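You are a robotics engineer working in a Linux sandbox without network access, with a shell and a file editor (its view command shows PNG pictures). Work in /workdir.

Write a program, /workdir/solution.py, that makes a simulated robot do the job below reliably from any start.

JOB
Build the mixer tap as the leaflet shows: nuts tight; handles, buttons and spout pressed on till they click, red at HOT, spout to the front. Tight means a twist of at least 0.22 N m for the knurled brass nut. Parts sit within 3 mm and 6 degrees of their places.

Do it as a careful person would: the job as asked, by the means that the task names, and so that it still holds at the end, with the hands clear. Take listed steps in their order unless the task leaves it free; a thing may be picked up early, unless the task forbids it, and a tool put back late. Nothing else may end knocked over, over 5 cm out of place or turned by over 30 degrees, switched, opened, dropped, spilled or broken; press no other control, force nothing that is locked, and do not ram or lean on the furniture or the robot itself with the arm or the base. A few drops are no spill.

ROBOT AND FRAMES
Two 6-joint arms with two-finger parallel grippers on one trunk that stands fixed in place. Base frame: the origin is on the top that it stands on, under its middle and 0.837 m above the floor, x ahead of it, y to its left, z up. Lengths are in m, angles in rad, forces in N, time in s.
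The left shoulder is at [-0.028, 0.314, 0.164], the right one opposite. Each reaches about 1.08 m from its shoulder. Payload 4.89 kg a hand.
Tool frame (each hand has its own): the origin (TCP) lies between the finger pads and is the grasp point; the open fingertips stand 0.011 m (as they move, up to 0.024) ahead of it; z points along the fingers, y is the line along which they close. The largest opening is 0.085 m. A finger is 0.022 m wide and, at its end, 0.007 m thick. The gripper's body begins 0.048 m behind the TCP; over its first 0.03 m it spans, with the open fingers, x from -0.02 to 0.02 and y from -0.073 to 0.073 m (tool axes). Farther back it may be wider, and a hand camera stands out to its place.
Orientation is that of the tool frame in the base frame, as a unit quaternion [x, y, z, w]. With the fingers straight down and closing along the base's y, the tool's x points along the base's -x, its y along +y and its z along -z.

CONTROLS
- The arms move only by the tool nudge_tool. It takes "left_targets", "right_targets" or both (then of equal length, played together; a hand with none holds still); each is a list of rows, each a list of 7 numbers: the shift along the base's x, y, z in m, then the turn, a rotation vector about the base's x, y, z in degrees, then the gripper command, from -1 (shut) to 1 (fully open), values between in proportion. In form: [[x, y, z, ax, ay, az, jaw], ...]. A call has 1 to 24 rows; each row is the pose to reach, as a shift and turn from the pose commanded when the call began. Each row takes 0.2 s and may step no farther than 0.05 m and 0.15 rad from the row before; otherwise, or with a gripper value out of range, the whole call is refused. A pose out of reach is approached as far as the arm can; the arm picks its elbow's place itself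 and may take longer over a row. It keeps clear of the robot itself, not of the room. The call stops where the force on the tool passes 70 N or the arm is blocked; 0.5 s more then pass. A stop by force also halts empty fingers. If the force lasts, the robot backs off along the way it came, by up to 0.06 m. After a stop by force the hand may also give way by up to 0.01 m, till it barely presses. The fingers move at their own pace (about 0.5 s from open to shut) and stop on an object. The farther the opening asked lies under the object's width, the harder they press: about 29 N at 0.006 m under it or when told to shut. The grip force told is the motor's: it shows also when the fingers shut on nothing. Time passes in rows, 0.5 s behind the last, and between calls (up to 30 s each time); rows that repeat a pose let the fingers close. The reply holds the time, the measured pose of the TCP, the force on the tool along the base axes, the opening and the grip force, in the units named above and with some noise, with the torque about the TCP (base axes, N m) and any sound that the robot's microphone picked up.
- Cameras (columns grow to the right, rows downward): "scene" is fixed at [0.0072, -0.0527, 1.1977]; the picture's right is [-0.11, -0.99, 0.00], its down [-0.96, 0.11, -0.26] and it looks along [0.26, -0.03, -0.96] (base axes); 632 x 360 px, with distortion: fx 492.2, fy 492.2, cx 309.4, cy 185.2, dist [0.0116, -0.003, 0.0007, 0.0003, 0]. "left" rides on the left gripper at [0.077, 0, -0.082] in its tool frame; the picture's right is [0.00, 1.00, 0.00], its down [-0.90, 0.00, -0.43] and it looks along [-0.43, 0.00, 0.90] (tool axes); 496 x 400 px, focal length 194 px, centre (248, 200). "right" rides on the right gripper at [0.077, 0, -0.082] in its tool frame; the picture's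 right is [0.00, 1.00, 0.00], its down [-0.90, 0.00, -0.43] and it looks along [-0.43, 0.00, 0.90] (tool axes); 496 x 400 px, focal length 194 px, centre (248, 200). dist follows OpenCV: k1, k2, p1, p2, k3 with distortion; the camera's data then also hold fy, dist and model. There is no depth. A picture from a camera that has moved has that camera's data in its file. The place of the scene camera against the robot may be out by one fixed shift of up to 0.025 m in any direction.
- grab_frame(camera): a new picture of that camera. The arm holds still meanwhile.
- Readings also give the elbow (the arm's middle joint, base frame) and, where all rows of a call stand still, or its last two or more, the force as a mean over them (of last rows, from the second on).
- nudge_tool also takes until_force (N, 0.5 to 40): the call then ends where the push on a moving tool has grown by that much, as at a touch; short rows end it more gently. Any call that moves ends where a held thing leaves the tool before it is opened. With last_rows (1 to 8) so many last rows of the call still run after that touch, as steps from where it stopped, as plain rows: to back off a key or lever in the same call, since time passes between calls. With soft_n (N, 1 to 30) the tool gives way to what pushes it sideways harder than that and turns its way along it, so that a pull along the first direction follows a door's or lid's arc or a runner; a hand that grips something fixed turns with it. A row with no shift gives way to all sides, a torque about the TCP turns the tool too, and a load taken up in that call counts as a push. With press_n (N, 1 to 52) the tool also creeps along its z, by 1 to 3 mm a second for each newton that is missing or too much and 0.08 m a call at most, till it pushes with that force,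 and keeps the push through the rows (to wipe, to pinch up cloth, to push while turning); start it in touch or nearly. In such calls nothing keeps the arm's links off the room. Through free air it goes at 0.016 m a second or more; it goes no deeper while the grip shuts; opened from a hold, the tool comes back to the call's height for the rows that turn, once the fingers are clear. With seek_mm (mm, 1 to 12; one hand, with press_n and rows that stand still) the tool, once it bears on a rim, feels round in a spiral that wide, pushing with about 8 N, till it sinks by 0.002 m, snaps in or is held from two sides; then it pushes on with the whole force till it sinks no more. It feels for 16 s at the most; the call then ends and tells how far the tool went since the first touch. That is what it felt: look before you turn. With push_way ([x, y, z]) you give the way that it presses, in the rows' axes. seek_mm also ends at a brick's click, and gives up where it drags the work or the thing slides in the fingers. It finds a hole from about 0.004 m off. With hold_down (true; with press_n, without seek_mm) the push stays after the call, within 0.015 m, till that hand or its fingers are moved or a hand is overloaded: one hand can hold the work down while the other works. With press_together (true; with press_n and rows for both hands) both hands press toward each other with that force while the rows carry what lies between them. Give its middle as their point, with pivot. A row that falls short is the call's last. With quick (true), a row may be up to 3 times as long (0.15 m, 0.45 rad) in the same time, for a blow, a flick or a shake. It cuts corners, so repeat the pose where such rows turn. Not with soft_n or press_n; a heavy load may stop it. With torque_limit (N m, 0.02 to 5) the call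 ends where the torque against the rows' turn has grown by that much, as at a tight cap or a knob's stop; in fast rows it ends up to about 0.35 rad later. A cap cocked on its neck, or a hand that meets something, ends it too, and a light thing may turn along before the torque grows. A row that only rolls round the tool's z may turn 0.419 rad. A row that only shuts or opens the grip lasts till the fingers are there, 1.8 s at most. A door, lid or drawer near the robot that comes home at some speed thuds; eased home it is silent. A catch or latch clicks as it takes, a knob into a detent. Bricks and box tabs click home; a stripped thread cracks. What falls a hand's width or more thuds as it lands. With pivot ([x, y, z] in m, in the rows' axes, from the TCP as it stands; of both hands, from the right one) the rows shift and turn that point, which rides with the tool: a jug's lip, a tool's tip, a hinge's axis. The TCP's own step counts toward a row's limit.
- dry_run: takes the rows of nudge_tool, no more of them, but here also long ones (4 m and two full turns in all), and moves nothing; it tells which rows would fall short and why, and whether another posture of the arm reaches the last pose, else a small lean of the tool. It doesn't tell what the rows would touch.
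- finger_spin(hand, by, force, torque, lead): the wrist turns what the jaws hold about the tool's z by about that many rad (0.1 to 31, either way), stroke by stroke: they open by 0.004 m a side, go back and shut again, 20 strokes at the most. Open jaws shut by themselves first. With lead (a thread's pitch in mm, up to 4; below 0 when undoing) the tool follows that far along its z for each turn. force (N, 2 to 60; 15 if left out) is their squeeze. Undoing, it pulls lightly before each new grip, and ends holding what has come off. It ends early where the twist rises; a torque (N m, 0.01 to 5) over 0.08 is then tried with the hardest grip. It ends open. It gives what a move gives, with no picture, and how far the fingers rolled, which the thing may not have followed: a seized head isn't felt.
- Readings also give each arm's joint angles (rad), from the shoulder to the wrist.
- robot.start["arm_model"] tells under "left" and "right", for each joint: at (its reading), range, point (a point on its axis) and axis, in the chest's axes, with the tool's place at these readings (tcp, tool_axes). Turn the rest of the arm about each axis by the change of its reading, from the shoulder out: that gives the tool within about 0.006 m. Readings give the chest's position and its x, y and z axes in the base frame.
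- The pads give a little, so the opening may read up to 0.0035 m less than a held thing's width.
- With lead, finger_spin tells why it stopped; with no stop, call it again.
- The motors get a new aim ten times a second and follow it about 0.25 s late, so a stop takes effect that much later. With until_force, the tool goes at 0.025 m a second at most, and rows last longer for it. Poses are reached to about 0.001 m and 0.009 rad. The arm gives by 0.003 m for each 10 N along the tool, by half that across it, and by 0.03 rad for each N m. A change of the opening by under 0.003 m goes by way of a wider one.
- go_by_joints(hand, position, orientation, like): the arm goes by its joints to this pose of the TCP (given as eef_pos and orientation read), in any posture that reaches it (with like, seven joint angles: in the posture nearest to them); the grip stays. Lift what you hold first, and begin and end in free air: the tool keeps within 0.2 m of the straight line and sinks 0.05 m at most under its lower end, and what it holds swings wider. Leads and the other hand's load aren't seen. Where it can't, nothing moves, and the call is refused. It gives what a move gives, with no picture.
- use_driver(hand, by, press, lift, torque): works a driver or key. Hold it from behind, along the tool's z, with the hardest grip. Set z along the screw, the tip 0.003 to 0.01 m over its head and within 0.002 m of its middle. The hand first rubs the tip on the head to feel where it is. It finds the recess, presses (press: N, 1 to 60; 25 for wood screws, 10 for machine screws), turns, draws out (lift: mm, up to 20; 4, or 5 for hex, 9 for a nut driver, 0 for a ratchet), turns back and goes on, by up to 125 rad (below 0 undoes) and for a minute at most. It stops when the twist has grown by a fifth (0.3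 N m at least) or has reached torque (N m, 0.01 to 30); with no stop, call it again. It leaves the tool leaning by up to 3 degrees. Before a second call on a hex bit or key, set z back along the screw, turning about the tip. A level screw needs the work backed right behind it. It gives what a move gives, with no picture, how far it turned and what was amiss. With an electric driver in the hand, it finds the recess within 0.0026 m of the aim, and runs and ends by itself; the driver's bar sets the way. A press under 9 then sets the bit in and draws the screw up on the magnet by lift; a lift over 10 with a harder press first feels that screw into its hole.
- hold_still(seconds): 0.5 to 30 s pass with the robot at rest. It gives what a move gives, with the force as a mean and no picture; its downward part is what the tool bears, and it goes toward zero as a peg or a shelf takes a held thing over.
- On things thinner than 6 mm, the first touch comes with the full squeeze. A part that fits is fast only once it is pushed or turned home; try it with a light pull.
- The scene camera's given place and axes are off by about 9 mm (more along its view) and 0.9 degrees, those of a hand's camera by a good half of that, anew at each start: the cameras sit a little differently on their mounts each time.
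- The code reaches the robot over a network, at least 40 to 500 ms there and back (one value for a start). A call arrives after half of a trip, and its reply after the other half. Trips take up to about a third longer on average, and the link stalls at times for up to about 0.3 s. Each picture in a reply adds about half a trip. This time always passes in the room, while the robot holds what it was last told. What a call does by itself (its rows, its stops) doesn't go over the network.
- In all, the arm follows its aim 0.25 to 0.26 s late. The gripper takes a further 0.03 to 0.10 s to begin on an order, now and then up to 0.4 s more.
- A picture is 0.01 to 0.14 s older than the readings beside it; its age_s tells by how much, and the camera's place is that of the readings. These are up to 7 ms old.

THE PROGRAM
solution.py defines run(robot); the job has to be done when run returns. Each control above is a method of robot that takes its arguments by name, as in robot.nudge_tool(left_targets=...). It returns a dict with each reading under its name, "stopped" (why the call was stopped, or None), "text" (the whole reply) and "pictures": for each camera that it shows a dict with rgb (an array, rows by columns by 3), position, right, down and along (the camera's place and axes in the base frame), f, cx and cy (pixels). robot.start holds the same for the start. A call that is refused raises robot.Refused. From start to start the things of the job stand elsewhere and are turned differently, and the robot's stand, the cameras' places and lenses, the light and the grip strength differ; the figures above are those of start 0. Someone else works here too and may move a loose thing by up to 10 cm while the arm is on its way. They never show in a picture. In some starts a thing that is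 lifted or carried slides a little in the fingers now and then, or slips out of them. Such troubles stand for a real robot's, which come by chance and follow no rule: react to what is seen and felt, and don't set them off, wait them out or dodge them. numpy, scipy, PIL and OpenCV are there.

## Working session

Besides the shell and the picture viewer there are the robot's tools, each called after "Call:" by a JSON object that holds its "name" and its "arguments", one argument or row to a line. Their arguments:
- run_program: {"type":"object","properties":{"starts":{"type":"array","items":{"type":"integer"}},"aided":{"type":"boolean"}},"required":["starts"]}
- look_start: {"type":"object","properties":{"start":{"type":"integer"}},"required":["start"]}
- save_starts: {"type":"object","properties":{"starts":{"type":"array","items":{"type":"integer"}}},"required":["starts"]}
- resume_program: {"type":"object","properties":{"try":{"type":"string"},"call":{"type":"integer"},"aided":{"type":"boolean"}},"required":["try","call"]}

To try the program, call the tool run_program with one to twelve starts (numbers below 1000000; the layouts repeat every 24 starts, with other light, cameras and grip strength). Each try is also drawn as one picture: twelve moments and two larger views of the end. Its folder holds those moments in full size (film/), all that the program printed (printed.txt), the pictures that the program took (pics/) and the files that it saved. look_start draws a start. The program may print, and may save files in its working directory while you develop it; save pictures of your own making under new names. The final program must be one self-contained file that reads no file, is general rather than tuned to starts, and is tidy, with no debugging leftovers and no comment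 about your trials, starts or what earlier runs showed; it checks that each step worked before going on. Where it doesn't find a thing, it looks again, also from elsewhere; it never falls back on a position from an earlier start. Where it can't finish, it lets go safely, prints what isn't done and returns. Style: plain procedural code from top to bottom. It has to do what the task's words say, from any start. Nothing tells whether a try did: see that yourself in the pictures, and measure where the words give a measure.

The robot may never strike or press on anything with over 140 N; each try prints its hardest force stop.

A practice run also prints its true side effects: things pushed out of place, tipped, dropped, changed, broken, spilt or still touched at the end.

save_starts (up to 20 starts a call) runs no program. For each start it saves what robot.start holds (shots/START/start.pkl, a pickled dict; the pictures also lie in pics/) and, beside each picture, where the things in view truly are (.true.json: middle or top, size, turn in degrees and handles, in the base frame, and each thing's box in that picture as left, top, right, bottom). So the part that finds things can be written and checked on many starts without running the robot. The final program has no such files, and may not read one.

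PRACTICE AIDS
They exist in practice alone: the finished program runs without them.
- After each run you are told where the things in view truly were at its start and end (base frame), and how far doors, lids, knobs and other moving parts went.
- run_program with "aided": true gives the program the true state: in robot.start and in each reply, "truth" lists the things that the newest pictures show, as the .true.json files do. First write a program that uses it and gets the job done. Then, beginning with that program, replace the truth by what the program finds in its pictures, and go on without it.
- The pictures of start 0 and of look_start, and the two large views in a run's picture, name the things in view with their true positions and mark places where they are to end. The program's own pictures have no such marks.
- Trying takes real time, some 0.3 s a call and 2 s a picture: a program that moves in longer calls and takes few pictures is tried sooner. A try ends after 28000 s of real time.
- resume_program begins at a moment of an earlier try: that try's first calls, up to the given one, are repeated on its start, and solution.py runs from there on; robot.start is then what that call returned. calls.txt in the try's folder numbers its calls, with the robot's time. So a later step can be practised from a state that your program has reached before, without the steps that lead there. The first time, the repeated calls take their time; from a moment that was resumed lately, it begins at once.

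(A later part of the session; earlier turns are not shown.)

Call:
{"name": "run_program", "arguments": {
  "starts": [1080,1082,1083,1084,1087,1091,1095,1096,1098,1099,1101,1103]
}}

```text
start 1080: the program ran to its end; ended at 1541 s after 840 calls; force stops 0; side effects: none; picture: runs/043_start1080/film.png
truly, at the start (base frame, m): mixer body middle [0.263, -0.043, 0.028], turned 22.0 degrees; orange seal middle [0.247, -0.285, 0.022], turned -90.0 degrees; orange seal middle [0.247, -0.345, 0.022], turned -90.0 degrees; orange seal middle [0.247, -0.405, 0.022], turned -90.0 degrees; valve cartridge middle [0.498, -0.222, 0.026], turned -35.0 degrees; bell cover middle [0.216, -0.222, 0.017], turned 90.0 degrees; valve cartridge middle [0.497, -0.554, 0.026], turned -127.0 degrees; bell cover middle [0.474, -0.154, 0.017], turned 55.0 degrees; riser pipe middle [0.442, -0.38, 0.061], turned -90.0 degrees; coil spring middle [0.512, -0.439, 0.03], turned -122.0 degrees; black collar middle [0.188, -0.553, 0.005], turned 112.0 degrees; knurled brass nut middle [0.437, -0.073, 0.007], turned 94.0 degrees; knurled brass nut middle [0.295, -0.439, 0.017], turned 117.0 degrees; knurled brass nut middle [0.189, -0.38, 0.007], turned -123.0 degrees; cross handle middle [0.377, -0.441, 0.025], turned -90.0 degrees; red button middle [0.247, -0.465, 0.024], turned -90.0 degrees
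truly, at the end (base frame, m): mixer body middle [0.263, -0.042, 0.028], turned 23.0 degrees; bell cover middle [0.193, -0.071, 0.063], turned 90.0 degrees; bell cover middle [0.334, -0.014, 0.063], turned 55.0 degrees; riser pipe middle [0.263, -0.042, 0.099], turned -31.0 degrees; coil spring middle [0.263, -0.041, 0.093], turned -57.0 degrees; black collar middle [0.263, -0.043, 0.128], turned -88.0 degrees; knurled brass nut middle [0.263, -0.042, 0.056], turned -96.0 degrees; cross handle middle [0.333, -0.013, 0.096], turned 23.0 degrees; red button middle [0.193, -0.072, 0.11], turned -76.0 degrees; cross handle middle [0.193, -0.072, 0.096], turned 23.0 degrees; blue button middle [0.333, -0.013, 0.11], turned 45.0 degrees; swan neck middle [0.283, -0.09, 0.196], turned 22.0 degrees; tap nozzle middle [0.541, 0.318, 0.211], turned to -0.0 degrees (shut 0.0, open 28.0); checked cloth middle [0.262, 0.213, 0.01]; tap hose middle [0.645, 0.311, 0.346], turned to -0.0 degrees (shut 0.0, open 22.0); tap lever middle [0.659, 0.305, 0.123], turned to 0.0 degrees (shut 0.0, open 90.0)
truly, parts that move: tap nozzle turns from 0 (shut) to 28 (open) degrees: -0 at the start, -0 to -0 on the way, -0 at the end; top counter drawer slides from 0 (shut) to 380 (open) mm: 0 at the start, 0 to 0 on the way, 0 at the end; tap hose turns from 0 (shut) to 22 (open) degrees: -0 at the start, -0 to -0 on the way, -0 at the end; tap lever turns from 0 (shut) to 90 (open) degrees: 0 at the start, 0 to 0 on the way, 0 at the end
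Trying again, as the cartridge has slid in the fingers.
The nut at HOT is tight at 0.47 N m.
The nut at COLD is tight at 0.43 N m.
The nut in the middle is tight at 0.35 N m.
Trying again, as the collar slipped out of the fingers.
The tap is built.

start 1082: the program ran to its end; ended at 1794 s after 936 calls; force stops 0; side effects: none; picture: runs/043_start1082/film.png
truly, at the start (base frame, m): mixer body middle [0.421, -0.139, 0.028], turned 76.0 degrees; valve cartridge middle [0.215, -0.261, 0.026], turned -130.0 degrees; bell cover middle [0.299, -0.342, 0.027], turned -16.0 degrees; valve cartridge middle [0.514, -0.586, 0.026], turned -26.0 degrees; bell cover middle [0.366, -0.415, 0.027], turned -87.0 degrees; riser pipe middle [0.432, -0.427, 0.061], turned -87.0 degrees; coil spring middle [0.282, -0.573, 0.04], turned 15.0 degrees; black collar middle [0.513, -0.339, 0.005], turned 45.0 degrees; knurled brass nut middle [0.505, -0.394, 0.007], turned -96.0 degrees; knurled brass nut middle [0.205, -0.636, 0.007], turned -154.0 degrees; knurled brass nut middle [0.304, -0.463, 0.017], turned -87.0 degrees; cross handle middle [0.37, -0.491, 0.025], turned -87.0 degrees; red button middle [0.242, -0.522, 0.024], turned -87.0 degrees; cross handle middle [0.375, -0.57, 0.025], turned -87.0 degrees; blue button middle [0.245, -0.582, 0.024], turned -87.0 degrees; swan neck middle [0.438, -0.531, 0.072], turned 3.0 degrees
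truly, at the end (base frame, m): mixer body middle [0.42, -0.139, 0.028], turned 76.0 degrees; orange seal middle [0.42, -0.14, 0.045], turned -42.0 degrees; orange seal middle [0.44, -0.067, 0.045], turned -55.0 degrees; valve cartridge middle [0.402, -0.213, 0.074], turned -113.0 degrees; bell cover middle [0.44, -0.066, 0.063], turned 14.0 degrees; bell cover middle [0.402, -0.213, 0.063], turned -42.0 degrees; riser pipe middle [0.42, -0.14, 0.099], turned -42.0 degrees; coil spring middle [0.421, -0.14, 0.093], turned 107.0 degrees; black collar middle [0.42, -0.14, 0.128], turned 73.0 degrees; knurled brass nut middle [0.402, -0.213, 0.056], turned -81.0 degrees; knurled brass nut middle [0.42, -0.139, 0.056], turned -70.0 degrees; knurled brass nut middle [0.439, -0.066, 0.056], turned -29.0 degrees; cross handle middle [0.402, -0.213, 0.096], turned -15.0 degrees; red button middle [0.402, -0.213, 0.11], turned -42.0 degrees; cross handle middle [0.439, -0.066, 0.096], turned -15.0 degrees; blue button middle [0.439, -0.066, 0.11], turned 54.0 degrees
truly, parts that move: tap nozzle turns from 0 (shut) to 28 (open) degrees: -0 at the start, -0 to -0 on the way, -0 at the end; tap hose turns from 0 (shut) to 22 (open) degrees: -0 at the start, -0 to -0 on the way, -0 at the end; tap lever turns from 0 (shut) to 90 (open) degrees: 0 at the start, 0 to 0 on the way, 0 at the end; tap spout turns from 0 (shut) to 60 (open) degrees: -0 at the start, -0 to -0 on the way, -0 at the end
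The nut at HOT is tight at 0.38 N m.
The nut at COLD is tight at 0.49 N m.
The nut in the middle is tight at 0.36 N m.
The tap is built.

start 1083: the program ran to its end; ended at 1773 s after 1060 calls; force stops 0; side effects: none; picture: runs/043_start1083/film.png
truly, at the start (base frame, m): mixer body middle [0.344, -0.124, 0.028], turned 93.0 degrees; orange seal middle [0.248, -0.335, 0.022], turned -90.0 degrees; orange seal middle [0.248, -0.395, 0.022], turned -90.0 degrees; orange seal middle [0.248, -0.455, 0.022], turned -90.0 degrees; valve cartridge middle [0.502, -0.279, 0.026], turned 123.0 degrees; valve cartridge middle [0.514, -0.519, 0.026], turned -118.0 degrees; bell cover middle [0.459, -0.199, 0.017], turned -105.0 degrees; riser pipe middle [0.443, -0.43, 0.061], turned -90.0 degrees; coil spring middle [0.495, -0.461, 0.03], turned -178.0 degrees; black collar middle [0.38, -0.383, 0.015], turned 108.0 degrees; knurled brass nut middle [0.405, -0.3, 0.016], turned 158.0 degrees; knurled brass nut middle [0.29, -0.626, 0.007], turned 141.0 degrees; knurled brass nut middle [0.503, -0.383, 0.007], turned -17.0 degrees; cross handle middle [0.378, -0.491, 0.025], turned -90.0 degrees; red button middle [0.248, -0.515, 0.024], turned -90.0 degrees; cross handle middle [0.378, -0.57, 0.025], turned -90.0 degrees
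truly, at the end (base frame, m): mixer body middle [0.342, -0.125, 0.028], turned 93.0 degrees; bell cover middle [0.34, -0.048, 0.063], turned -177.0 degrees; valve cartridge middle [0.339, -0.049, 0.074], turned -60.0 degrees; bell cover middle [0.346, -0.2, 0.063], turned -90.0 degrees; riser pipe middle [0.342, -0.124, 0.099], turned -44.0 degrees; knurled brass nut middle [0.342, -0.125, 0.056], turned 70.0 degrees; swan neck middle [0.394, -0.122, 0.196], turned 93.0 degrees; checked cloth middle [0.262, 0.163, 0.01]; tap hose middle [0.645, 0.261, 0.346], turned to -0.0 degrees (shut 0.0, open 22.0); tap spout middle [0.699, 0.254, 0.238], turned to -0.0 degrees (shut 0.0, open 60.0)
truly, parts that move: tap hose turns from 0 (shut) to 22 (open) degrees: -0 at the start, -0 to -0 on the way, -0 at the end; tap spout turns from 0 (shut) to 60 (open) degrees: -0 at the start, -0 to -0 on the way, -0 at the end
The nut at HOT is tight at 0.37 N m.
The nut at COLD is tight at 0.37 N m.
Trying again, as the nut has slid in the fingers.
Trying again, as the nut slipped out of the fingers.
The nut in the middle is tight at 0.34 N m.
Trying again, as the cover slipped out of the fingers.
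Trying again, as the spring does not go down to its seat.
Trying again, as the spring does not go down to its seat.
Trying again, as the spring does not go down to its seat.
The tap is built.

start 1084: the program ran to its end; ended at 1561 s after 776 calls; force stops 0; side effects: none; picture: runs/043_start1084/film.png
truly, at the start (base frame, m): mixer body middle [0.322, -0.103, 0.028], turned -94.0 degrees; orange seal middle [0.198, -0.285, 0.022], turned -90.0 degrees; orange seal middle [0.198, -0.345, 0.022], turned -90.0 degrees; orange seal middle [0.198, -0.405, 0.022], turned -90.0 degrees; valve cartridge middle [0.343, -0.343, 0.036], turned 101.0 degrees; bell cover middle [0.162, -0.132, 0.017], turned 42.0 degrees; valve cartridge middle [0.476, -0.521, 0.026], turned -138.0 degrees; bell cover middle [0.429, -0.121, 0.017], turned -86.0 degrees; riser pipe middle [0.393, -0.38, 0.061], turned -90.0 degrees; coil spring middle [0.168, -0.582, 0.03], turned 147.0 degrees; black collar middle [0.288, -0.586, 0.005], turned -102.0 degrees; knurled brass nut middle [0.427, -0.23, 0.007], turned -89.0 degrees; knurled brass nut middle [0.452, -0.302, 0.007], turned 0.0 degrees; knurled brass nut middle [0.478, -0.417, 0.007], turned 179.0 degrees; cross handle middle [0.328, -0.441, 0.025], turned -90.0 degrees; red button middle [0.198, -0.465, 0.024], turned -90.0 degrees
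truly, at the end (base frame, m): mixer body middle [0.321, -0.103, 0.028], turned -94.0 degrees; orange seal middle [0.321, -0.103, 0.045], turned -73.0 degrees; orange seal middle [0.315, -0.179, 0.045], turned -71.0 degrees; valve cartridge middle [0.327, -0.027, 0.074], turned 116.0 degrees; bell cover middle [0.315, -0.178, 0.063], turned 27.0 degrees; bell cover middle [0.327, -0.026, 0.063], turned -72.0 degrees; coil spring middle [0.322, -0.104, 0.093], turned -78.0 degrees; black collar middle [0.321, -0.102, 0.128], turned -13.0 degrees; knurled brass nut middle [0.327, -0.027, 0.056], turned -77.0 degrees; knurled brass nut middle [0.321, -0.103, 0.056], turned -139.0 degrees; cross handle middle [0.327, -0.027, 0.096], turned -4.0 degrees; red button middle [0.327, -0.027, 0.11], turned 30.0 degrees; cross handle middle [0.315, -0.179, 0.096], turned -4.0 degrees; swan neck middle [0.27, -0.099, 0.196], turned -94.0 degrees; tap nozzle middle [0.491, 0.318, 0.211], turned to -0.0 degrees (shut 0.0, open 28.0); checked cloth middle [0.212, 0.213, 0.01]
truly, parts that move: tap nozzle turns from 0 (shut) to 28 (open) degrees: -0 at the start, -0 to -0 on the way, -0 at the end
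The nut at HOT is tight at 0.39 N m.
The nut at COLD is tight at 0.52 N m.
The nut in the middle is tight at 0.39 N m.
The tap is built.

start 1087: the program ran to its end; ended at 1349 s after 749 calls; force stops 0; side effects: none; picture: runs/043_start1087/film.png
truly, at the start (base frame, m): mixer body middle [0.423, -0.061, 0.028], turned -59.0 degrees; orange seal middle [0.247, -0.235, 0.022], turned -90.0 degrees; orange seal middle [0.247, -0.295, 0.022], turned -90.0 degrees; orange seal middle [0.247, -0.355, 0.022], turned -90.0 degrees; valve cartridge middle [0.274, -0.002, 0.026], turned -45.0 degrees; bell cover middle [0.377, -0.24, 0.027], turned -90.0 degrees; valve cartridge middle [0.509, -0.305, 0.026], turned 50.0 degrees; bell cover middle [0.513, -0.491, 0.017], turned -128.0 degrees; riser pipe middle [0.442, -0.33, 0.061], turned -90.0 degrees; coil spring middle [0.192, -0.3, 0.03], turned 8.0 degrees; black collar middle [0.19, -0.393, 0.005], turned -54.0 degrees; knurled brass nut middle [0.215, -0.124, 0.007], turned -103.0 degrees; knurled brass nut middle [0.495, -0.372, 0.007], turned -127.0 degrees; knurled brass nut middle [0.211, -0.528, 0.007], turned -39.0 degrees; cross handle middle [0.387, -0.399, 0.025], turned 174.0 degrees; red button middle [0.247, -0.415, 0.024], turned -90.0 degrees
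truly, at the end (base frame, m): mixer body middle [0.422, -0.061, 0.028], turned -59.0 degrees; bell cover middle [0.383, 0.005, 0.063], turned -60.0 degrees; bell cover middle [0.461, -0.125, 0.063], turned -83.0 degrees; coil spring middle [0.422, -0.061, 0.093], turned 39.0 degrees; black collar middle [0.423, -0.06, 0.128], turned -24.0 degrees; knurled brass nut middle [0.422, -0.061, 0.056], turned 4.0 degrees; cross handle middle [0.383, 0.005, 0.096], turned -149.0 degrees; red button middle [0.383, 0.005, 0.11], turned -30.0 degrees; cross handle middle [0.462, -0.126, 0.096], turned -149.0 degrees; blue button middle [0.462, -0.126, 0.11], turned -60.0 degrees; swan neck middle [0.379, -0.087, 0.196], turned -58.0 degrees; checked cloth middle [0.262, 0.263, 0.01]; tap nozzle middle [0.541, 0.368, 0.211], turned to -0.0 degrees (shut 0.0, open 28.0); tap lever middle [0.659, 0.355, 0.123], turned to 0.0 degrees (shut 0.0, open 90.0); tap spout middle [0.699, 0.354, 0.238], turned to -0.0 degrees (shut 0.0, open 60.0)
truly, parts that move: tap nozzle turns from 0 (shut) to 28 (open) degrees: -0 at the start, -0 to -0 on the way, -0 at the end; tap lever turns from 0 (shut) to 90 (open) degrees: 0 at the start, 0 to 0 on the way, 0 at the end; tap spout turns from 0 (shut) to 60 (open) degrees: -0 at the start, -0 to -0 on the way, -0 at the end
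The nut at HOT is tight at 0.34 N m.
The nut at COLD is tight at 0.41 N m.
The nut in the middle is tight at 0.36 N m.
The tap is built.

start 1091: the program ran to its end; ended at 1464 s after 838 calls; force stops 0; side effects: none; picture: runs/043_start1091/film.png
truly, at the start (base frame, m): mixer body middle [0.248, 0.023, 0.028], turned -175.0 degrees; orange seal middle [0.247, -0.235, 0.022], turned -90.0 degrees; orange seal middle [0.247, -0.295, 0.022], turned -90.0 degrees; orange seal middle [0.247, -0.355, 0.022], turned -90.0 degrees; valve cartridge middle [0.36, -0.082, 0.026], turned -88.0 degrees; bell cover middle [0.456, 0.03, 0.017], turned 128.0 degrees; valve cartridge middle [0.502, -0.373, 0.026], turned -21.0 degrees; bell cover middle [0.377, -0.315, 0.027], turned -90.0 degrees; riser pipe middle [0.442, -0.33, 0.061], turned -90.0 degrees; coil spring middle [0.197, -0.445, 0.03], turned 22.0 degrees; black collar middle [0.531, -0.439, 0.005], turned -123.0 degrees; knurled brass nut middle [0.472, -0.257, 0.017], turned 69.0 degrees; knurled brass nut middle [0.204, -0.304, 0.014], turned 76.0 degrees; knurled brass nut middle [0.207, -0.119, 0.007], turned -111.0 degrees; cross handle middle [0.377, -0.391, 0.025], turned -90.0 degrees; red button middle [0.247, -0.415, 0.024], turned -90.0 degrees
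truly, at the end (base frame, m): mixer body middle [0.247, 0.023, 0.028], turned -175.0 degrees; bell cover middle [0.172, 0.016, 0.063], turned 113.0 degrees; bell cover middle [0.323, 0.029, 0.063], turned -75.0 degrees; riser pipe middle [0.247, 0.023, 0.099], turned -30.0 degrees; coil spring middle [0.247, 0.023, 0.093], turned 68.0 degrees; black collar middle [0.248, 0.023, 0.128], turned -47.0 degrees; knurled brass nut middle [0.247, 0.023, 0.056], turned 103.0 degrees; cross handle middle [0.323, 0.029, 0.096], turned -85.0 degrees; red button middle [0.323, 0.029, 0.11], turned -59.0 degrees; cross handle middle [0.171, 0.017, 0.096], turned 5.0 degrees; blue button middle [0.171, 0.017, 0.11], turned -75.0 degrees; swan neck middle [0.243, 0.074, 0.196], turned -175.0 degrees; checked cloth middle [0.262, 0.263, 0.01]; tap nozzle middle [0.541, 0.368, 0.211], turned to -0.0 degrees (shut 0.0, open 28.0); tap hose middle [0.645, 0.361, 0.346], turned to -0.0 degrees (shut 0.0, open 22.0); tap lever middle [0.659, 0.355, 0.123], turned to 0.0 degrees (shut 0.0, open 90.0)
truly, parts that move: tap nozzle turns from 0 (shut) to 28 (open) degrees: -0 at the start, -0 to -0 on the way, -0 at the end; tap hose turns from 0 (shut) to 22 (open) degrees: -0 at the start, -0 to -0 on the way, -0 at the end; tap lever turns from 0 (shut) to 90 (open) degrees: 0 at the start, 0 to 0 on the way, 0 at the end
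The nut at HOT is tight at 0.38 N m.
The nut at COLD is tight at 0.40 N m.
The nut in the middle is tight at 0.42 N m.
The tap is built.

start 1095: the program ran to its end; ended at 4177 s after 1795 calls; force stops 0; side effects: none; picture: runs/043_start1095/film.png
truly, at the start (base frame, m): mixer body middle [0.287, -0.129, 0.028], turned -98.0 degrees; orange seal middle [0.247, -0.335, 0.022], turned -90.0 degrees; orange seal middle [0.247, -0.395, 0.022], turned -90.0 degrees; orange seal middle [0.247, -0.455, 0.022], turned -90.0 degrees; valve cartridge middle [0.188, -0.289, 0.026], turned -57.0 degrees; bell cover middle [0.502, -0.36, 0.017], turned -63.0 degrees; valve cartridge middle [0.488, -0.517, 0.027], turned 93.0 degrees; bell cover middle [0.186, -0.477, 0.017], turned 131.0 degrees; riser pipe middle [0.442, -0.43, 0.061], turned -90.0 degrees; coil spring middle [0.31, -0.486, 0.04], turned 65.0 degrees; black collar middle [0.205, -0.396, 0.011], turned 53.0 degrees; knurled brass nut middle [0.497, -0.463, 0.007], turned 63.0 degrees; knurled brass nut middle [0.459, -0.208, 0.007], turned -141.0 degrees; knurled brass nut middle [0.347, -0.633, 0.007], turned 88.0 degrees; cross handle middle [0.377, -0.491, 0.025], turned -90.0 degrees; red button middle [0.247, -0.515, 0.024], turned -90.0 degrees
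truly, at the end (base frame, m): mixer body middle [0.285, -0.13, 0.028], turned -98.0 degrees; bell cover middle [0.296, -0.054, 0.063], turned -19.0 degrees; bell cover middle [0.275, -0.204, 0.063], turned 97.0 degrees; riser pipe middle [0.286, -0.129, 0.099], turned -30.0 degrees; coil spring middle [0.287, -0.13, 0.093], turned 149.0 degrees; black collar middle [0.287, -0.129, 0.128], turned 66.0 degrees; knurled brass nut middle [0.285, -0.13, 0.056], turned 160.0 degrees; cross handle middle [0.296, -0.054, 0.096], turned -7.0 degrees; red button middle [0.296, -0.054, 0.11], turned -45.0 degrees; cross handle middle [0.275, -0.205, 0.096], turned -8.0 degrees; blue button middle [0.275, -0.205, 0.11], turned -13.0 degrees; swan neck middle [0.241, -0.127, 0.029], turned 176.0 degrees; tap nozzle middle [0.541, 0.268, 0.211], turned to -0.0 degrees (shut 0.0, open 28.0); checked cloth middle [0.262, 0.163, 0.01]; tap hose middle [0.645, 0.261, 0.346], turned to -0.0 degrees (shut 0.0, open 22.0); tap lever middle [0.659, 0.255, 0.123], turned to 0.0 degrees (shut 0.0, open 90.0)
truly, parts that move: tap nozzle turns from 0 (shut) to 28 (open) degrees: -0 at the start, -0 to -0 on the way, -0 at the end; tap hose turns from 0 (shut) to 22 (open) degrees: -0 at the start, -0 to -0 on the way, -0 at the end; tap lever turns from 0 (shut) to 90 (open) degrees: 0 at the start, 0 to 0 on the way, 0 at the end
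Trying again, as the cartridge slipped out of the fingers.
The nut at HOT is tight at 0.36 N m.
The nut at COLD is tight at 0.34 N m.
The nut in the middle is tight at 0.38 N m.
Trying again, as something is in the way of the hand.
Trying again, as the spout met no seat.
Trying again, as the spout met no seat.
Trying again, as the spout met no seat.
Trying again, as the spout does not click on.
Trying again, as the spout is not where it was.
Trying again, as the spout is not where it was.
Trying again, as no spout can be got hold of.
Trying again, as no spout can be got hold of.
Trying again, as no spout can be got hold of.
Trying again, as no spout can be got hold of.
Trying again, as no spout can be got hold of.
Stopped, as no spout can be got hold of. Not done: spout in the middle, the last check.

start 1096: the program ran to its end; ended at 1994 s after 975 calls; force stops 0; side effects: none; picture: runs/043_start1096/film.png
truly, at the start (base frame, m): mixer body middle [0.212, -0.005, 0.028], turned -171.0 degrees; orange seal middle [0.248, -0.235, 0.022], turned -90.0 degrees; orange seal middle [0.248, -0.295, 0.022], turned -90.0 degrees; orange seal middle [0.248, -0.355, 0.022], turned -90.0 degrees; valve cartridge middle [0.418, -0.103, 0.026], turned -40.0 degrees; bell cover middle [0.484, -0.005, 0.017], turned 58.0 degrees; valve cartridge middle [0.437, -0.173, 0.026], turned 35.0 degrees; bell cover middle [0.507, -0.461, 0.017], turned 110.0 degrees; riser pipe middle [0.443, -0.33, 0.061], turned -90.0 degrees; coil spring middle [0.184, -0.488, 0.012], turned 95.0 degrees; black collar middle [0.189, -0.277, 0.005], turned -134.0 degrees; knurled brass nut middle [0.239, -0.164, 0.007], turned 25.0 degrees; knurled brass nut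 middle [0.493, -0.314, 0.007], turned -38.0 degrees; knurled brass nut middle [0.384, -0.156, 0.007], turned 88.0 degrees; cross handle middle [0.378, -0.391, 0.025], turned -90.0 degrees; red button middle [0.248, -0.415, 0.024], turned -90.0 degrees
truly, at the end (base frame, m): mixer body middle [0.211, -0.003, 0.028], turned -171.0 degrees; bell cover middle [0.286, 0.009, 0.063], turned 73.0 degrees; bell cover middle [0.136, -0.014, 0.063], turned 78.0 degrees; coil spring middle [0.21, -0.003, 0.093], turned -132.0 degrees; black collar middle [0.211, -0.002, 0.128], turned -120.0 degrees; knurled brass nut middle [0.211, -0.003, 0.056], turned 2.0 degrees; cross handle middle [0.286, 0.009, 0.096], turned 8.0 degrees; red button middle [0.286, 0.009, 0.11], turned -75.0 degrees; cross handle middle [0.136, -0.014, 0.096], turned 9.0 degrees; blue button middle [0.136, -0.014, 0.11], turned -74.0 degrees; swan neck middle [0.203, 0.048, 0.196], turned -172.0 degrees; checked cloth middle [0.262, 0.263, 0.01]; tap nozzle middle [0.541, 0.368, 0.211], turned to -0.0 degrees (shut 0.0, open 28.0); tap hose middle [0.645, 0.361, 0.346], turned to -0.0 degrees (shut 0.0, open 22.0); tap lever middle [0.659, 0.356, 0.123], turned to 0.0 degrees (shut 0.0, open 90.0); tap spout middle [0.699, 0.354, 0.238], turned to -0.0 degrees (shut 0.0, open 60.0)
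truly, parts that move: tap nozzle turns from 0 (shut) to 28 (open) degrees: -0 at the start, -0 to -0 on the way, -0 at the end; tap hose turns from 0 (shut) to 22 (open) degrees: -0 at the start, -0 to -0 on the way, -0 at the end; tap lever turns from 0 (shut) to 90 (open) degrees: 0 at the start, 0 to 0 on the way, 0 at the end; tap spout turns from 0 (shut) to 60 (open) degrees: -0 at the start, -0 to -0 on the way, -0 at the end
The nut at HOT is tight at 0.38 N m.
The nut at COLD is tight at 0.39 N m.
The nut in the middle is tight at 0.60 N m.
Trying again, as the handle is not where it was.
The tap is built.

start 1098: the program ran to its end; ended at 1955 s after 1008 calls; force stops 0; side effects: none; picture: runs/043_start1098/film.png
truly, at the start (base frame, m): mixer body middle [0.289, -0.072, 0.028], turned -43.0 degrees; orange seal middle [0.247, -0.335, 0.022], turned -90.0 degrees; orange seal middle [0.247, -0.395, 0.022], turned -90.0 degrees; orange seal middle [0.247, -0.455, 0.022], turned -90.0 degrees; valve cartridge middle [0.19, -0.383, 0.026], turned -130.0 degrees; bell cover middle [0.294, -0.251, 0.017], turned 50.0 degrees; valve cartridge middle [0.288, -0.328, 0.036], turned 65.0 degrees; bell cover middle [0.215, -0.252, 0.017], turned 74.0 degrees; riser pipe middle [0.442, -0.43, 0.061], turned -90.0 degrees; coil spring middle [0.327, -0.431, 0.04], turned -17.0 degrees; black collar middle [0.564, -0.51, 0.005], turned -125.0 degrees; knurled brass nut middle [0.495, -0.479, 0.007], turned 134.0 degrees; knurled brass nut middle [0.473, -0.256, 0.007], turned 120.0 degrees; knurled brass nut middle [0.474, -0.364, 0.017], turned 172.0 degrees; cross handle middle [0.377, -0.491, 0.025], turned -90.0 degrees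; red button middle [0.247, -0.515, 0.024], turned -90.0 degrees
truly, at the end (base frame, m): mixer body middle [0.288, -0.073, 0.028], turned -43.0 degrees; bell cover middle [0.233, -0.022, 0.063], turned 81.0 degrees; valve cartridge middle [0.344, -0.125, 0.074], turned 65.0 degrees; bell cover middle [0.343, -0.125, 0.063], turned 89.0 degrees; riser pipe middle [0.289, -0.074, 0.099], turned -30.0 degrees; coil spring middle [0.288, -0.074, 0.093], turned 59.0 degrees; black collar middle [0.288, -0.074, 0.128], turned -66.0 degrees; knurled brass nut middle [0.288, -0.073, 0.056], turned 164.0 degrees; cross handle middle [0.233, -0.021, 0.096], turned -43.0 degrees; red button middle [0.233, -0.021, 0.11], turned 25.0 degrees; cross handle middle [0.344, -0.125, 0.096], turned -43.0 degrees; blue button middle [0.344, -0.125, 0.11], turned 15.0 degrees; swan neck middle [0.254, -0.111, 0.196], turned -42.0 degrees; tap nozzle middle [0.541, 0.268, 0.211], turned to -0.0 degrees (shut 0.0, open 28.0); checked cloth middle [0.262, 0.163, 0.01]; tap hose middle [0.645, 0.261, 0.346], turned to -0.0 degrees (shut 0.0, open 22.0)
truly, parts that move: tap nozzle turns from 0 (shut) to 28 (open) degrees: -0 at the start, -0 to -0 on the way, -0 at the end; tap hose turns from 0 (shut) to 22 (open) degrees: -0 at the start, -0 to -0 on the way, -0 at the end
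Trying again, as the cartridge slipped out of the fingers.
The nut at HOT is tight at 0.43 N m.
The nut at COLD is tight at 0.38 N m.
The nut in the middle is tight at 0.34 N m.
Trying again, as the red button slipped out of the fingers.
The tap is built.

start 1099: the program ran to its end; ended at 1331 s after 778 calls; force stops 0; side effects: none; picture: runs/043_start1099/film.png
truly, at the start (base frame, m): mixer body middle [0.371, -0.144, 0.028], turned 2.0 degrees; orange seal middle [0.247, -0.335, 0.022], turned -90.0 degrees; orange seal middle [0.247, -0.395, 0.022], turned -90.0 degrees; orange seal middle [0.247, -0.455, 0.022], turned -90.0 degrees; valve cartridge middle [0.192, -0.212, 0.026], turned 178.0 degrees; bell cover middle [0.185, -0.552, 0.017], turned -100.0 degrees; valve cartridge middle [0.459, -0.349, 0.036], turned 90.0 degrees; bell cover middle [0.498, -0.275, 0.017], turned -72.0 degrees; riser pipe middle [0.442, -0.43, 0.061], turned -90.0 degrees; coil spring middle [0.497, -0.481, 0.03], turned 75.0 degrees; black collar middle [0.56, -0.488, 0.005], turned -11.0 degrees; knurled brass nut middle [0.192, -0.466, 0.007], turned 136.0 degrees; knurled brass nut middle [0.287, -0.627, 0.007], turned 12.0 degrees; knurled brass nut middle [0.366, -0.308, 0.017], turned -24.0 degrees; cross handle middle [0.377, -0.491, 0.025], turned -90.0 degrees; red button middle [0.247, -0.515, 0.024], turned -90.0 degrees
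truly, at the end (base frame, m): mixer body middle [0.371, -0.145, 0.028], turned 2.0 degrees; orange seal middle [0.371, -0.145, 0.045], turned -53.0 degrees; valve cartridge middle [0.447, -0.142, 0.074], turned -167.0 degrees; bell cover middle [0.446, -0.142, 0.063], turned -9.0 degrees; valve cartridge middle [0.295, -0.147, 0.074], turned 89.0 degrees; bell cover middle [0.294, -0.147, 0.063], turned -43.0 degrees; coil spring middle [0.37, -0.144, 0.093], turned 119.0 degrees; black collar middle [0.371, -0.144, 0.128], turned 33.0 degrees; knurled brass nut middle [0.371, -0.145, 0.056], turned -166.0 degrees; knurled brass nut middle [0.295, -0.147, 0.056], turned -9.0 degrees; cross handle middle [0.295, -0.147, 0.096], turned 2.0 degrees; red button middle [0.295, -0.147, 0.11], turned -31.0 degrees; cross handle middle [0.447, -0.142, 0.096], turned 2.0 degrees; blue button middle [0.447, -0.142, 0.11], turned 0.0 degrees; swan neck middle [0.372, -0.196, 0.196], turned 2.0 degrees; tap nozzle middle [0.541, 0.268, 0.211], turned to -0.0 degrees (shut 0.0, open 28.0)
truly, parts that move: tap nozzle turns from 0 (shut) to 28 (open) degrees: -0 at the start, -0 to -0 on the way, -0 at the end; tap lever turns from 0 (shut) to 90 (open) degrees: 0 at the start, 0 to 0 on the way, 0 at the end
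The nut at HOT is tight at 0.36 N m.
The nut at COLD is tight at 0.36 N m.
The nut in the middle is tight at 0.38 N m.
The tap is built.

start 1101: the program ran to its end; ended at 1735 s after 909 calls; force stops 0; side effects: none; picture: runs/043_start1101/film.png
truly, at the start (base frame, m): mixer body middle [0.357, -0.038, 0.028], turned -97.0 degrees; orange seal middle [0.247, -0.235, 0.022], turned -90.0 degrees; orange seal middle [0.247, -0.295, 0.022], turned -90.0 degrees; orange seal middle [0.247, -0.355, 0.022], turned -90.0 degrees; valve cartridge middle [0.22, -0.181, 0.026], turned -52.0 degrees; bell cover middle [0.465, -0.194, 0.023], turned 91.0 degrees; valve cartridge middle [0.508, -0.257, 0.026], turned 168.0 degrees; bell cover middle [0.512, -0.433, 0.017], turned 115.0 degrees; riser pipe middle [0.442, -0.33, 0.061], turned -90.0 degrees; coil spring middle [0.504, -0.509, 0.03], turned -144.0 degrees; black collar middle [0.456, -0.536, 0.005], turned 164.0 degrees; knurled brass nut middle [0.185, -0.293, 0.007], turned -132.0 degrees; knurled brass nut middle [0.227, -0.123, 0.007], turned -179.0 degrees; knurled brass nut middle [0.186, -0.367, 0.007], turned 30.0 degrees; cross handle middle [0.377, -0.391, 0.025], turned -90.0 degrees; red button middle [0.247, -0.415, 0.024], turned -90.0 degrees
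truly, at the end (base frame, m): mixer body middle [0.355, -0.038, 0.028], turned -97.0 degrees; bell cover middle [0.346, -0.113, 0.063], turned 136.0 degrees; bell cover middle [0.365, 0.037, 0.063], turned -172.0 degrees; riser pipe middle [0.355, -0.038, 0.099], turned -75.0 degrees; coil spring middle [0.354, -0.037, 0.093], turned -69.0 degrees; black collar middle [0.356, -0.038, 0.128], turned -120.0 degrees; knurled brass nut middle [0.355, -0.038, 0.056], turned 75.0 degrees; cross handle middle [0.365, 0.038, 0.096], turned -97.0 degrees; red button middle [0.365, 0.038, 0.11], turned -59.0 degrees; cross handle middle [0.346, -0.113, 0.096], turned -7.0 degrees; blue button middle [0.346, -0.113, 0.11], turned -47.0 degrees; swan neck middle [0.304, -0.032, 0.196], turned -97.0 degrees; checked cloth middle [0.262, 0.263, 0.01]; tap nozzle middle [0.541, 0.368, 0.211], turned to -0.0 degrees (shut 0.0, open 28.0); tap hose middle [0.645, 0.361, 0.346], turned to -0.0 degrees (shut 0.0, open 22.0); tap lever middle [0.659, 0.355, 0.123], turned to 0.0 degrees (shut 0.0, open 90.0)
truly, parts that move: tap nozzle turns from 0 (shut) to 28 (open) degrees: -0 at the start, -0 to -0 on the way, -0 at the end; tap hose turns from 0 (shut) to 22 (open) degrees: -0 at the start, -0 to -0 on the way, -0 at the end; tap lever turns from 0 (shut) to 90 (open) degrees: 0 at the start, 0 to 0 on the way, 0 at the end
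The nut at HOT is tight at 0.42 N m.
The nut at COLD is tight at 0.37 N m.
Trying again, as the nut slipped out of the fingers.
The nut in the middle is tight at 0.38 N m.
Trying again, as the fingers did not get the cover.
Trying again, as the cover is not where it was.
Trying again, as the blue button slipped out of the fingers.
The tap is built.

start 1103: the program ran to its end; ended at 1477 s after 864 calls; force stops 0; side effects: none; picture: runs/043_start1103/film.png
truly, at the start (base frame, m): mixer body middle [0.318, -0.111, 0.028], turned 7.0 degrees; orange seal middle [0.247, -0.335, 0.022], turned -90.0 degrees; orange seal middle [0.247, -0.395, 0.022], turned -90.0 degrees; valve cartridge middle [0.488, -0.555, 0.027], turned 150.0 degrees; bell cover middle [0.424, -0.22, 0.017], turned 4.0 degrees; valve cartridge middle [0.506, -0.385, 0.026], turned 110.0 degrees; bell cover middle [0.377, -0.415, 0.027], turned -90.0 degrees; riser pipe middle [0.442, -0.43, 0.061], turned -90.0 degrees; coil spring middle [0.389, -0.64, 0.03], turned -59.0 degrees; black collar middle [0.504, -0.227, 0.005], turned 180.0 degrees; knurled brass nut middle [0.213, -0.249, 0.007], turned 75.0 degrees; knurled brass nut middle [0.314, -0.236, 0.007], turned 157.0 degrees; knurled brass nut middle [0.198, -0.575, 0.012], turned 157.0 degrees; cross handle middle [0.377, -0.491, 0.025], turned -90.0 degrees; red button middle [0.247, -0.515, 0.024], turned -90.0 degrees; cross handle middle [0.377, -0.57, 0.025], turned -90.0 degrees
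truly, at the end (base frame, m): mixer body middle [0.317, -0.111, 0.028], turned 8.0 degrees; valve cartridge middle [0.393, -0.101, 0.074], turned -151.0 degrees; bell cover middle [0.393, -0.1, 0.063], turned 19.0 degrees; valve cartridge middle [0.242, -0.121, 0.074], turned 110.0 degrees; bell cover middle [0.242, -0.121, 0.063], turned -30.0 degrees; riser pipe middle [0.317, -0.111, 0.099], turned -30.0 degrees; coil spring middle [0.317, -0.11, 0.093], turned 16.0 degrees; black collar middle [0.317, -0.111, 0.128], turned -149.0 degrees; knurled brass nut middle [0.393, -0.101, 0.056], turned 74.0 degrees; knurled brass nut middle [0.242, -0.121, 0.056], turned 176.0 degrees; knurled brass nut middle [0.317, -0.111, 0.056], turned -95.0 degrees; cross handle middle [0.242, -0.121, 0.096], turned 8.0 degrees; red button middle [0.242, -0.121, 0.11], turned -29.0 degrees; cross handle middle [0.393, -0.101, 0.096], turned 8.0 degrees; blue button middle [0.393, -0.101, 0.11], turned -1.0 degrees; swan neck middle [0.324, -0.162, 0.196], turned 7.0 degrees
truly, parts that move: tap nozzle turns from 0 (shut) to 28 (open) degrees: -0 at the start, -0 to -0 on the way, -0 at the end
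Trying again, as the cartridge is not where it was.
Trying again, as the nut is not where it was.
The nut at HOT is tight at 0.34 N m.
The nut at COLD is tight at 0.34 N m.
The nut in the middle is tight at 0.42 N m.
The tap is built.
```

```bash
cd /workdir; cmp solution.py old/solution_042.py && echo same; ls runs | tail -30; cat runs/043_start1095/printed.txt | tail -60
```

```text
same
041_start855
041_start856
041_start858
041_start859
041_start861
041_start863
042_start961
042_start965
042_start966
042_start968
042_start969
042_start970
042_start972
042_start973
042_start974
042_start977
042_start980
042_start982
043_start1080
043_start1082
043_start1083
043_start1084
043_start1087
043_start1091
043_start1095
043_start1096
043_start1098
043_start1099
043_start1101
043_start1103
Trying again, as the cartridge slipped out of the fingers.
The nut at HOT is tight at 0.36 N m.
The nut at COLD is tight at 0.34 N m.
The nut in the middle is tight at 0.38 N m.
Trying again, as something is in the way of the hand.
Trying again, as the spout met no seat.
Trying again, as the spout met no seat.
Trying again, as the spout met no seat.
Trying again, as the spout does not click on.
Trying again, as the spout is not where it was.
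Trying again, as the spout is not where it was.
Trying again, as no spout can be got hold of.
Trying again, as no spout can be got hold of.
Trying again, as no spout can be got hold of.
Trying again, as no spout can be got hold of.
Trying again, as no spout can be got hold of.
Stopped, as no spout can be got hold of. Not done: spout in the middle, the last check.
```

View /workdir/runs/043_start1095/film.png

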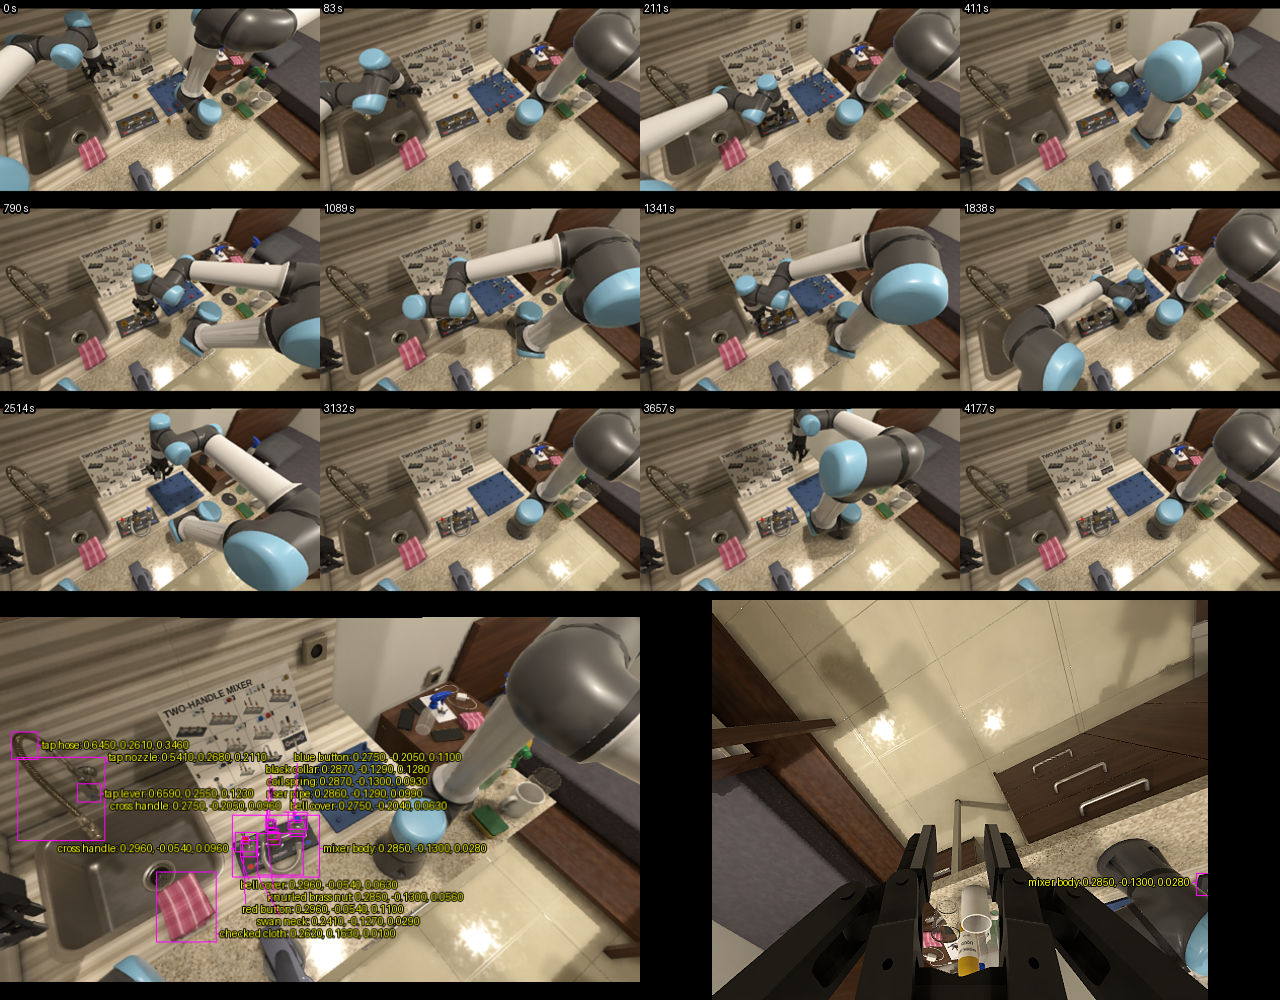

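```bash
cd /workdir; ls runs/043_start1095; ls runs/043_start1095/film; wc -l runs/043_start1095/calls.txt; ls src; wc -l src/*; grep -n "spout" src/*.py | head -120
```

```text
calls.txt
film
film.png
pics
printed.txt
solution.py
00_0s.png
01_83s.png
02_211s.png
03_411s.png
04_790s.png
05_1089s.png
06_1341s.png
07_1838s.png
08_2514s.png
09_3132s.png
10_3657s.png
11_4177s.png
1795 runs/043_start1095/calls.txt
a_head.py
b_robot.py
c_kit.py
d_room.py
e_move.py
f_cam.py
g_fit.py
h_find.py
i_look.py
j_grip.py
k_steps.py
z_run.py
    87 src/a_head.py
   141 src/b_robot.py
    91 src/c_kit.py
    76 src/d_room.py
   245 src/e_move.py
   125 src/f_cam.py
   100 src/g_fit.py
   315 src/h_find.py
   122 src/i_look.py
   258 src/j_grip.py
   476 src/k_steps.py
    83 src/z_run.py
  2119 total
src/c_kit.py:45:    "spout": shape([[(12, 0), (12, 24)]], [ring(10, z) + 104 * EX for z in (35, 54)],
src/h_find.py:25:         "collar": [(0, 360), (25, 45), (90, 36)], "riser": [(0, 360), (93, 8)], "spout": [(0, 10), (92, 10), (-92, 10)],
src/h_find.py:30:                  "collar": (0.55, 0.25), "riser": (0.46, 0.35), "spout": (0.45, 0.5), "handle": (0.39, 0.6), "spring": (0.44, 0.65),
src/h_find.py:294:    if kind in ("riser", "spout", "handle"):
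src/h_find.py:295:        yaws = {"riser": [0], "spout": range(0, 360, 90), "handle": range(0, 90, 15)}[kind]
src/j_grip.py:9:    "spring": (24, 30, 60), "collar": (28, 2.5, 10), "spout": (16, 52, 85)}.items()}
src/j_grip.py:12:LAYINGS = {"cartridge": [(0, 0), (14, 0.001)], "riser": [(0, 0)], "spring": [(0, 0)], "spout": [], "handle": [(0, 0), (16, 0.001), (62, 0.01), (78, 0.011)]}
src/j_grip.py:27:    sides = np.array({"handle": between_arms, "hub": between_arms, "spout": (0, 180, 90, 270)}.get(hold, range(0, 360, step))) * DEG
src/j_grip.py:108:    """In the spout's frame, the level shift that takes a finger out from under its neck; none where the neck runs between the fingers."""
src/j_grip.py:115:            for shift in [0] + [out_from_neck(poses[1])] * (seat.kind == "spout")]
src/j_grip.py:122:    best, least, most_lean = None, -0.1, {"handle": 8 * DEG, "spout": 91 * DEG}.get(part.kind, MOST_LEAN)
src/j_grip.py:132:        if part.kind == "spout":
src/j_grip.py:145:    """Those balls that a part can't be set down on: all of them, but a spout can lie across low rims."""
src/j_grip.py:146:    return balls[balls[:, 2] > 0.017] if part.kind == "spout" else balls
src/k_steps.py:66:        if held.kind not in ("seal", "spout") and (not swing or drop < 0.006):
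src/k_steps.py:99:    """Stands the load on a free spot, as nearly upright as the arm can; failing that, and a spout, it goes back to where it was taken."""
src/k_steps.py:101:    spots = free_spots(held_part(hand)) if now.load.kind != "spout" and abs(upright) < np.pi / 2 else []
src/k_steps.py:136:         ("red button", HOT), ("blue button", COLD), ("spring", MIDDLE), ("collar", MIDDLE), ("spout", MIDDLE)]
src/k_steps.py:141:    "spring": (67.7, 63.5, 63.5, 0), "collar": (127.7, 123.5, 123.5, 0), "spout": (144, 134, 134, 12)}.items()}
src/k_steps.py:144:                   "red button": (0.5, 0.15), "blue button": (0.5, 0.15), "spring": (0.36, 0.1), "collar": (0.42, 0.1), "spout": (0.33, 0.2)}
src/k_steps.py:145:CLICKING = ("handle", "red button", "blue button", "spout")
src/k_steps.py:152:    axes = now.tap[0].axes @ turn(UP * -np.pi / 2 * (kind == "spout"))
src/k_steps.py:193:        plans = [plan_fitting(part, seat) for part in parts if tilt_of(part.axes) < 4 * DEG or kind == "spout"]
src/k_steps.py:268:    for attempt in range(len(ASIDES) if kind == "spout" else 26):
src/k_steps.py:295:    A loose spout sags forward on its pipe, so it is rocked back.
src/k_steps.py:305:        for push, rock in [(14, 1.5)] * 5 * (seat.kind == "spout") + [(21, 0)]:
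src/k_steps.py:315:    if seat.kind == "spout":
src/k_steps.py:401:    A part that is clamped out of the middle strains the handle or spout on it till that springs off.
```

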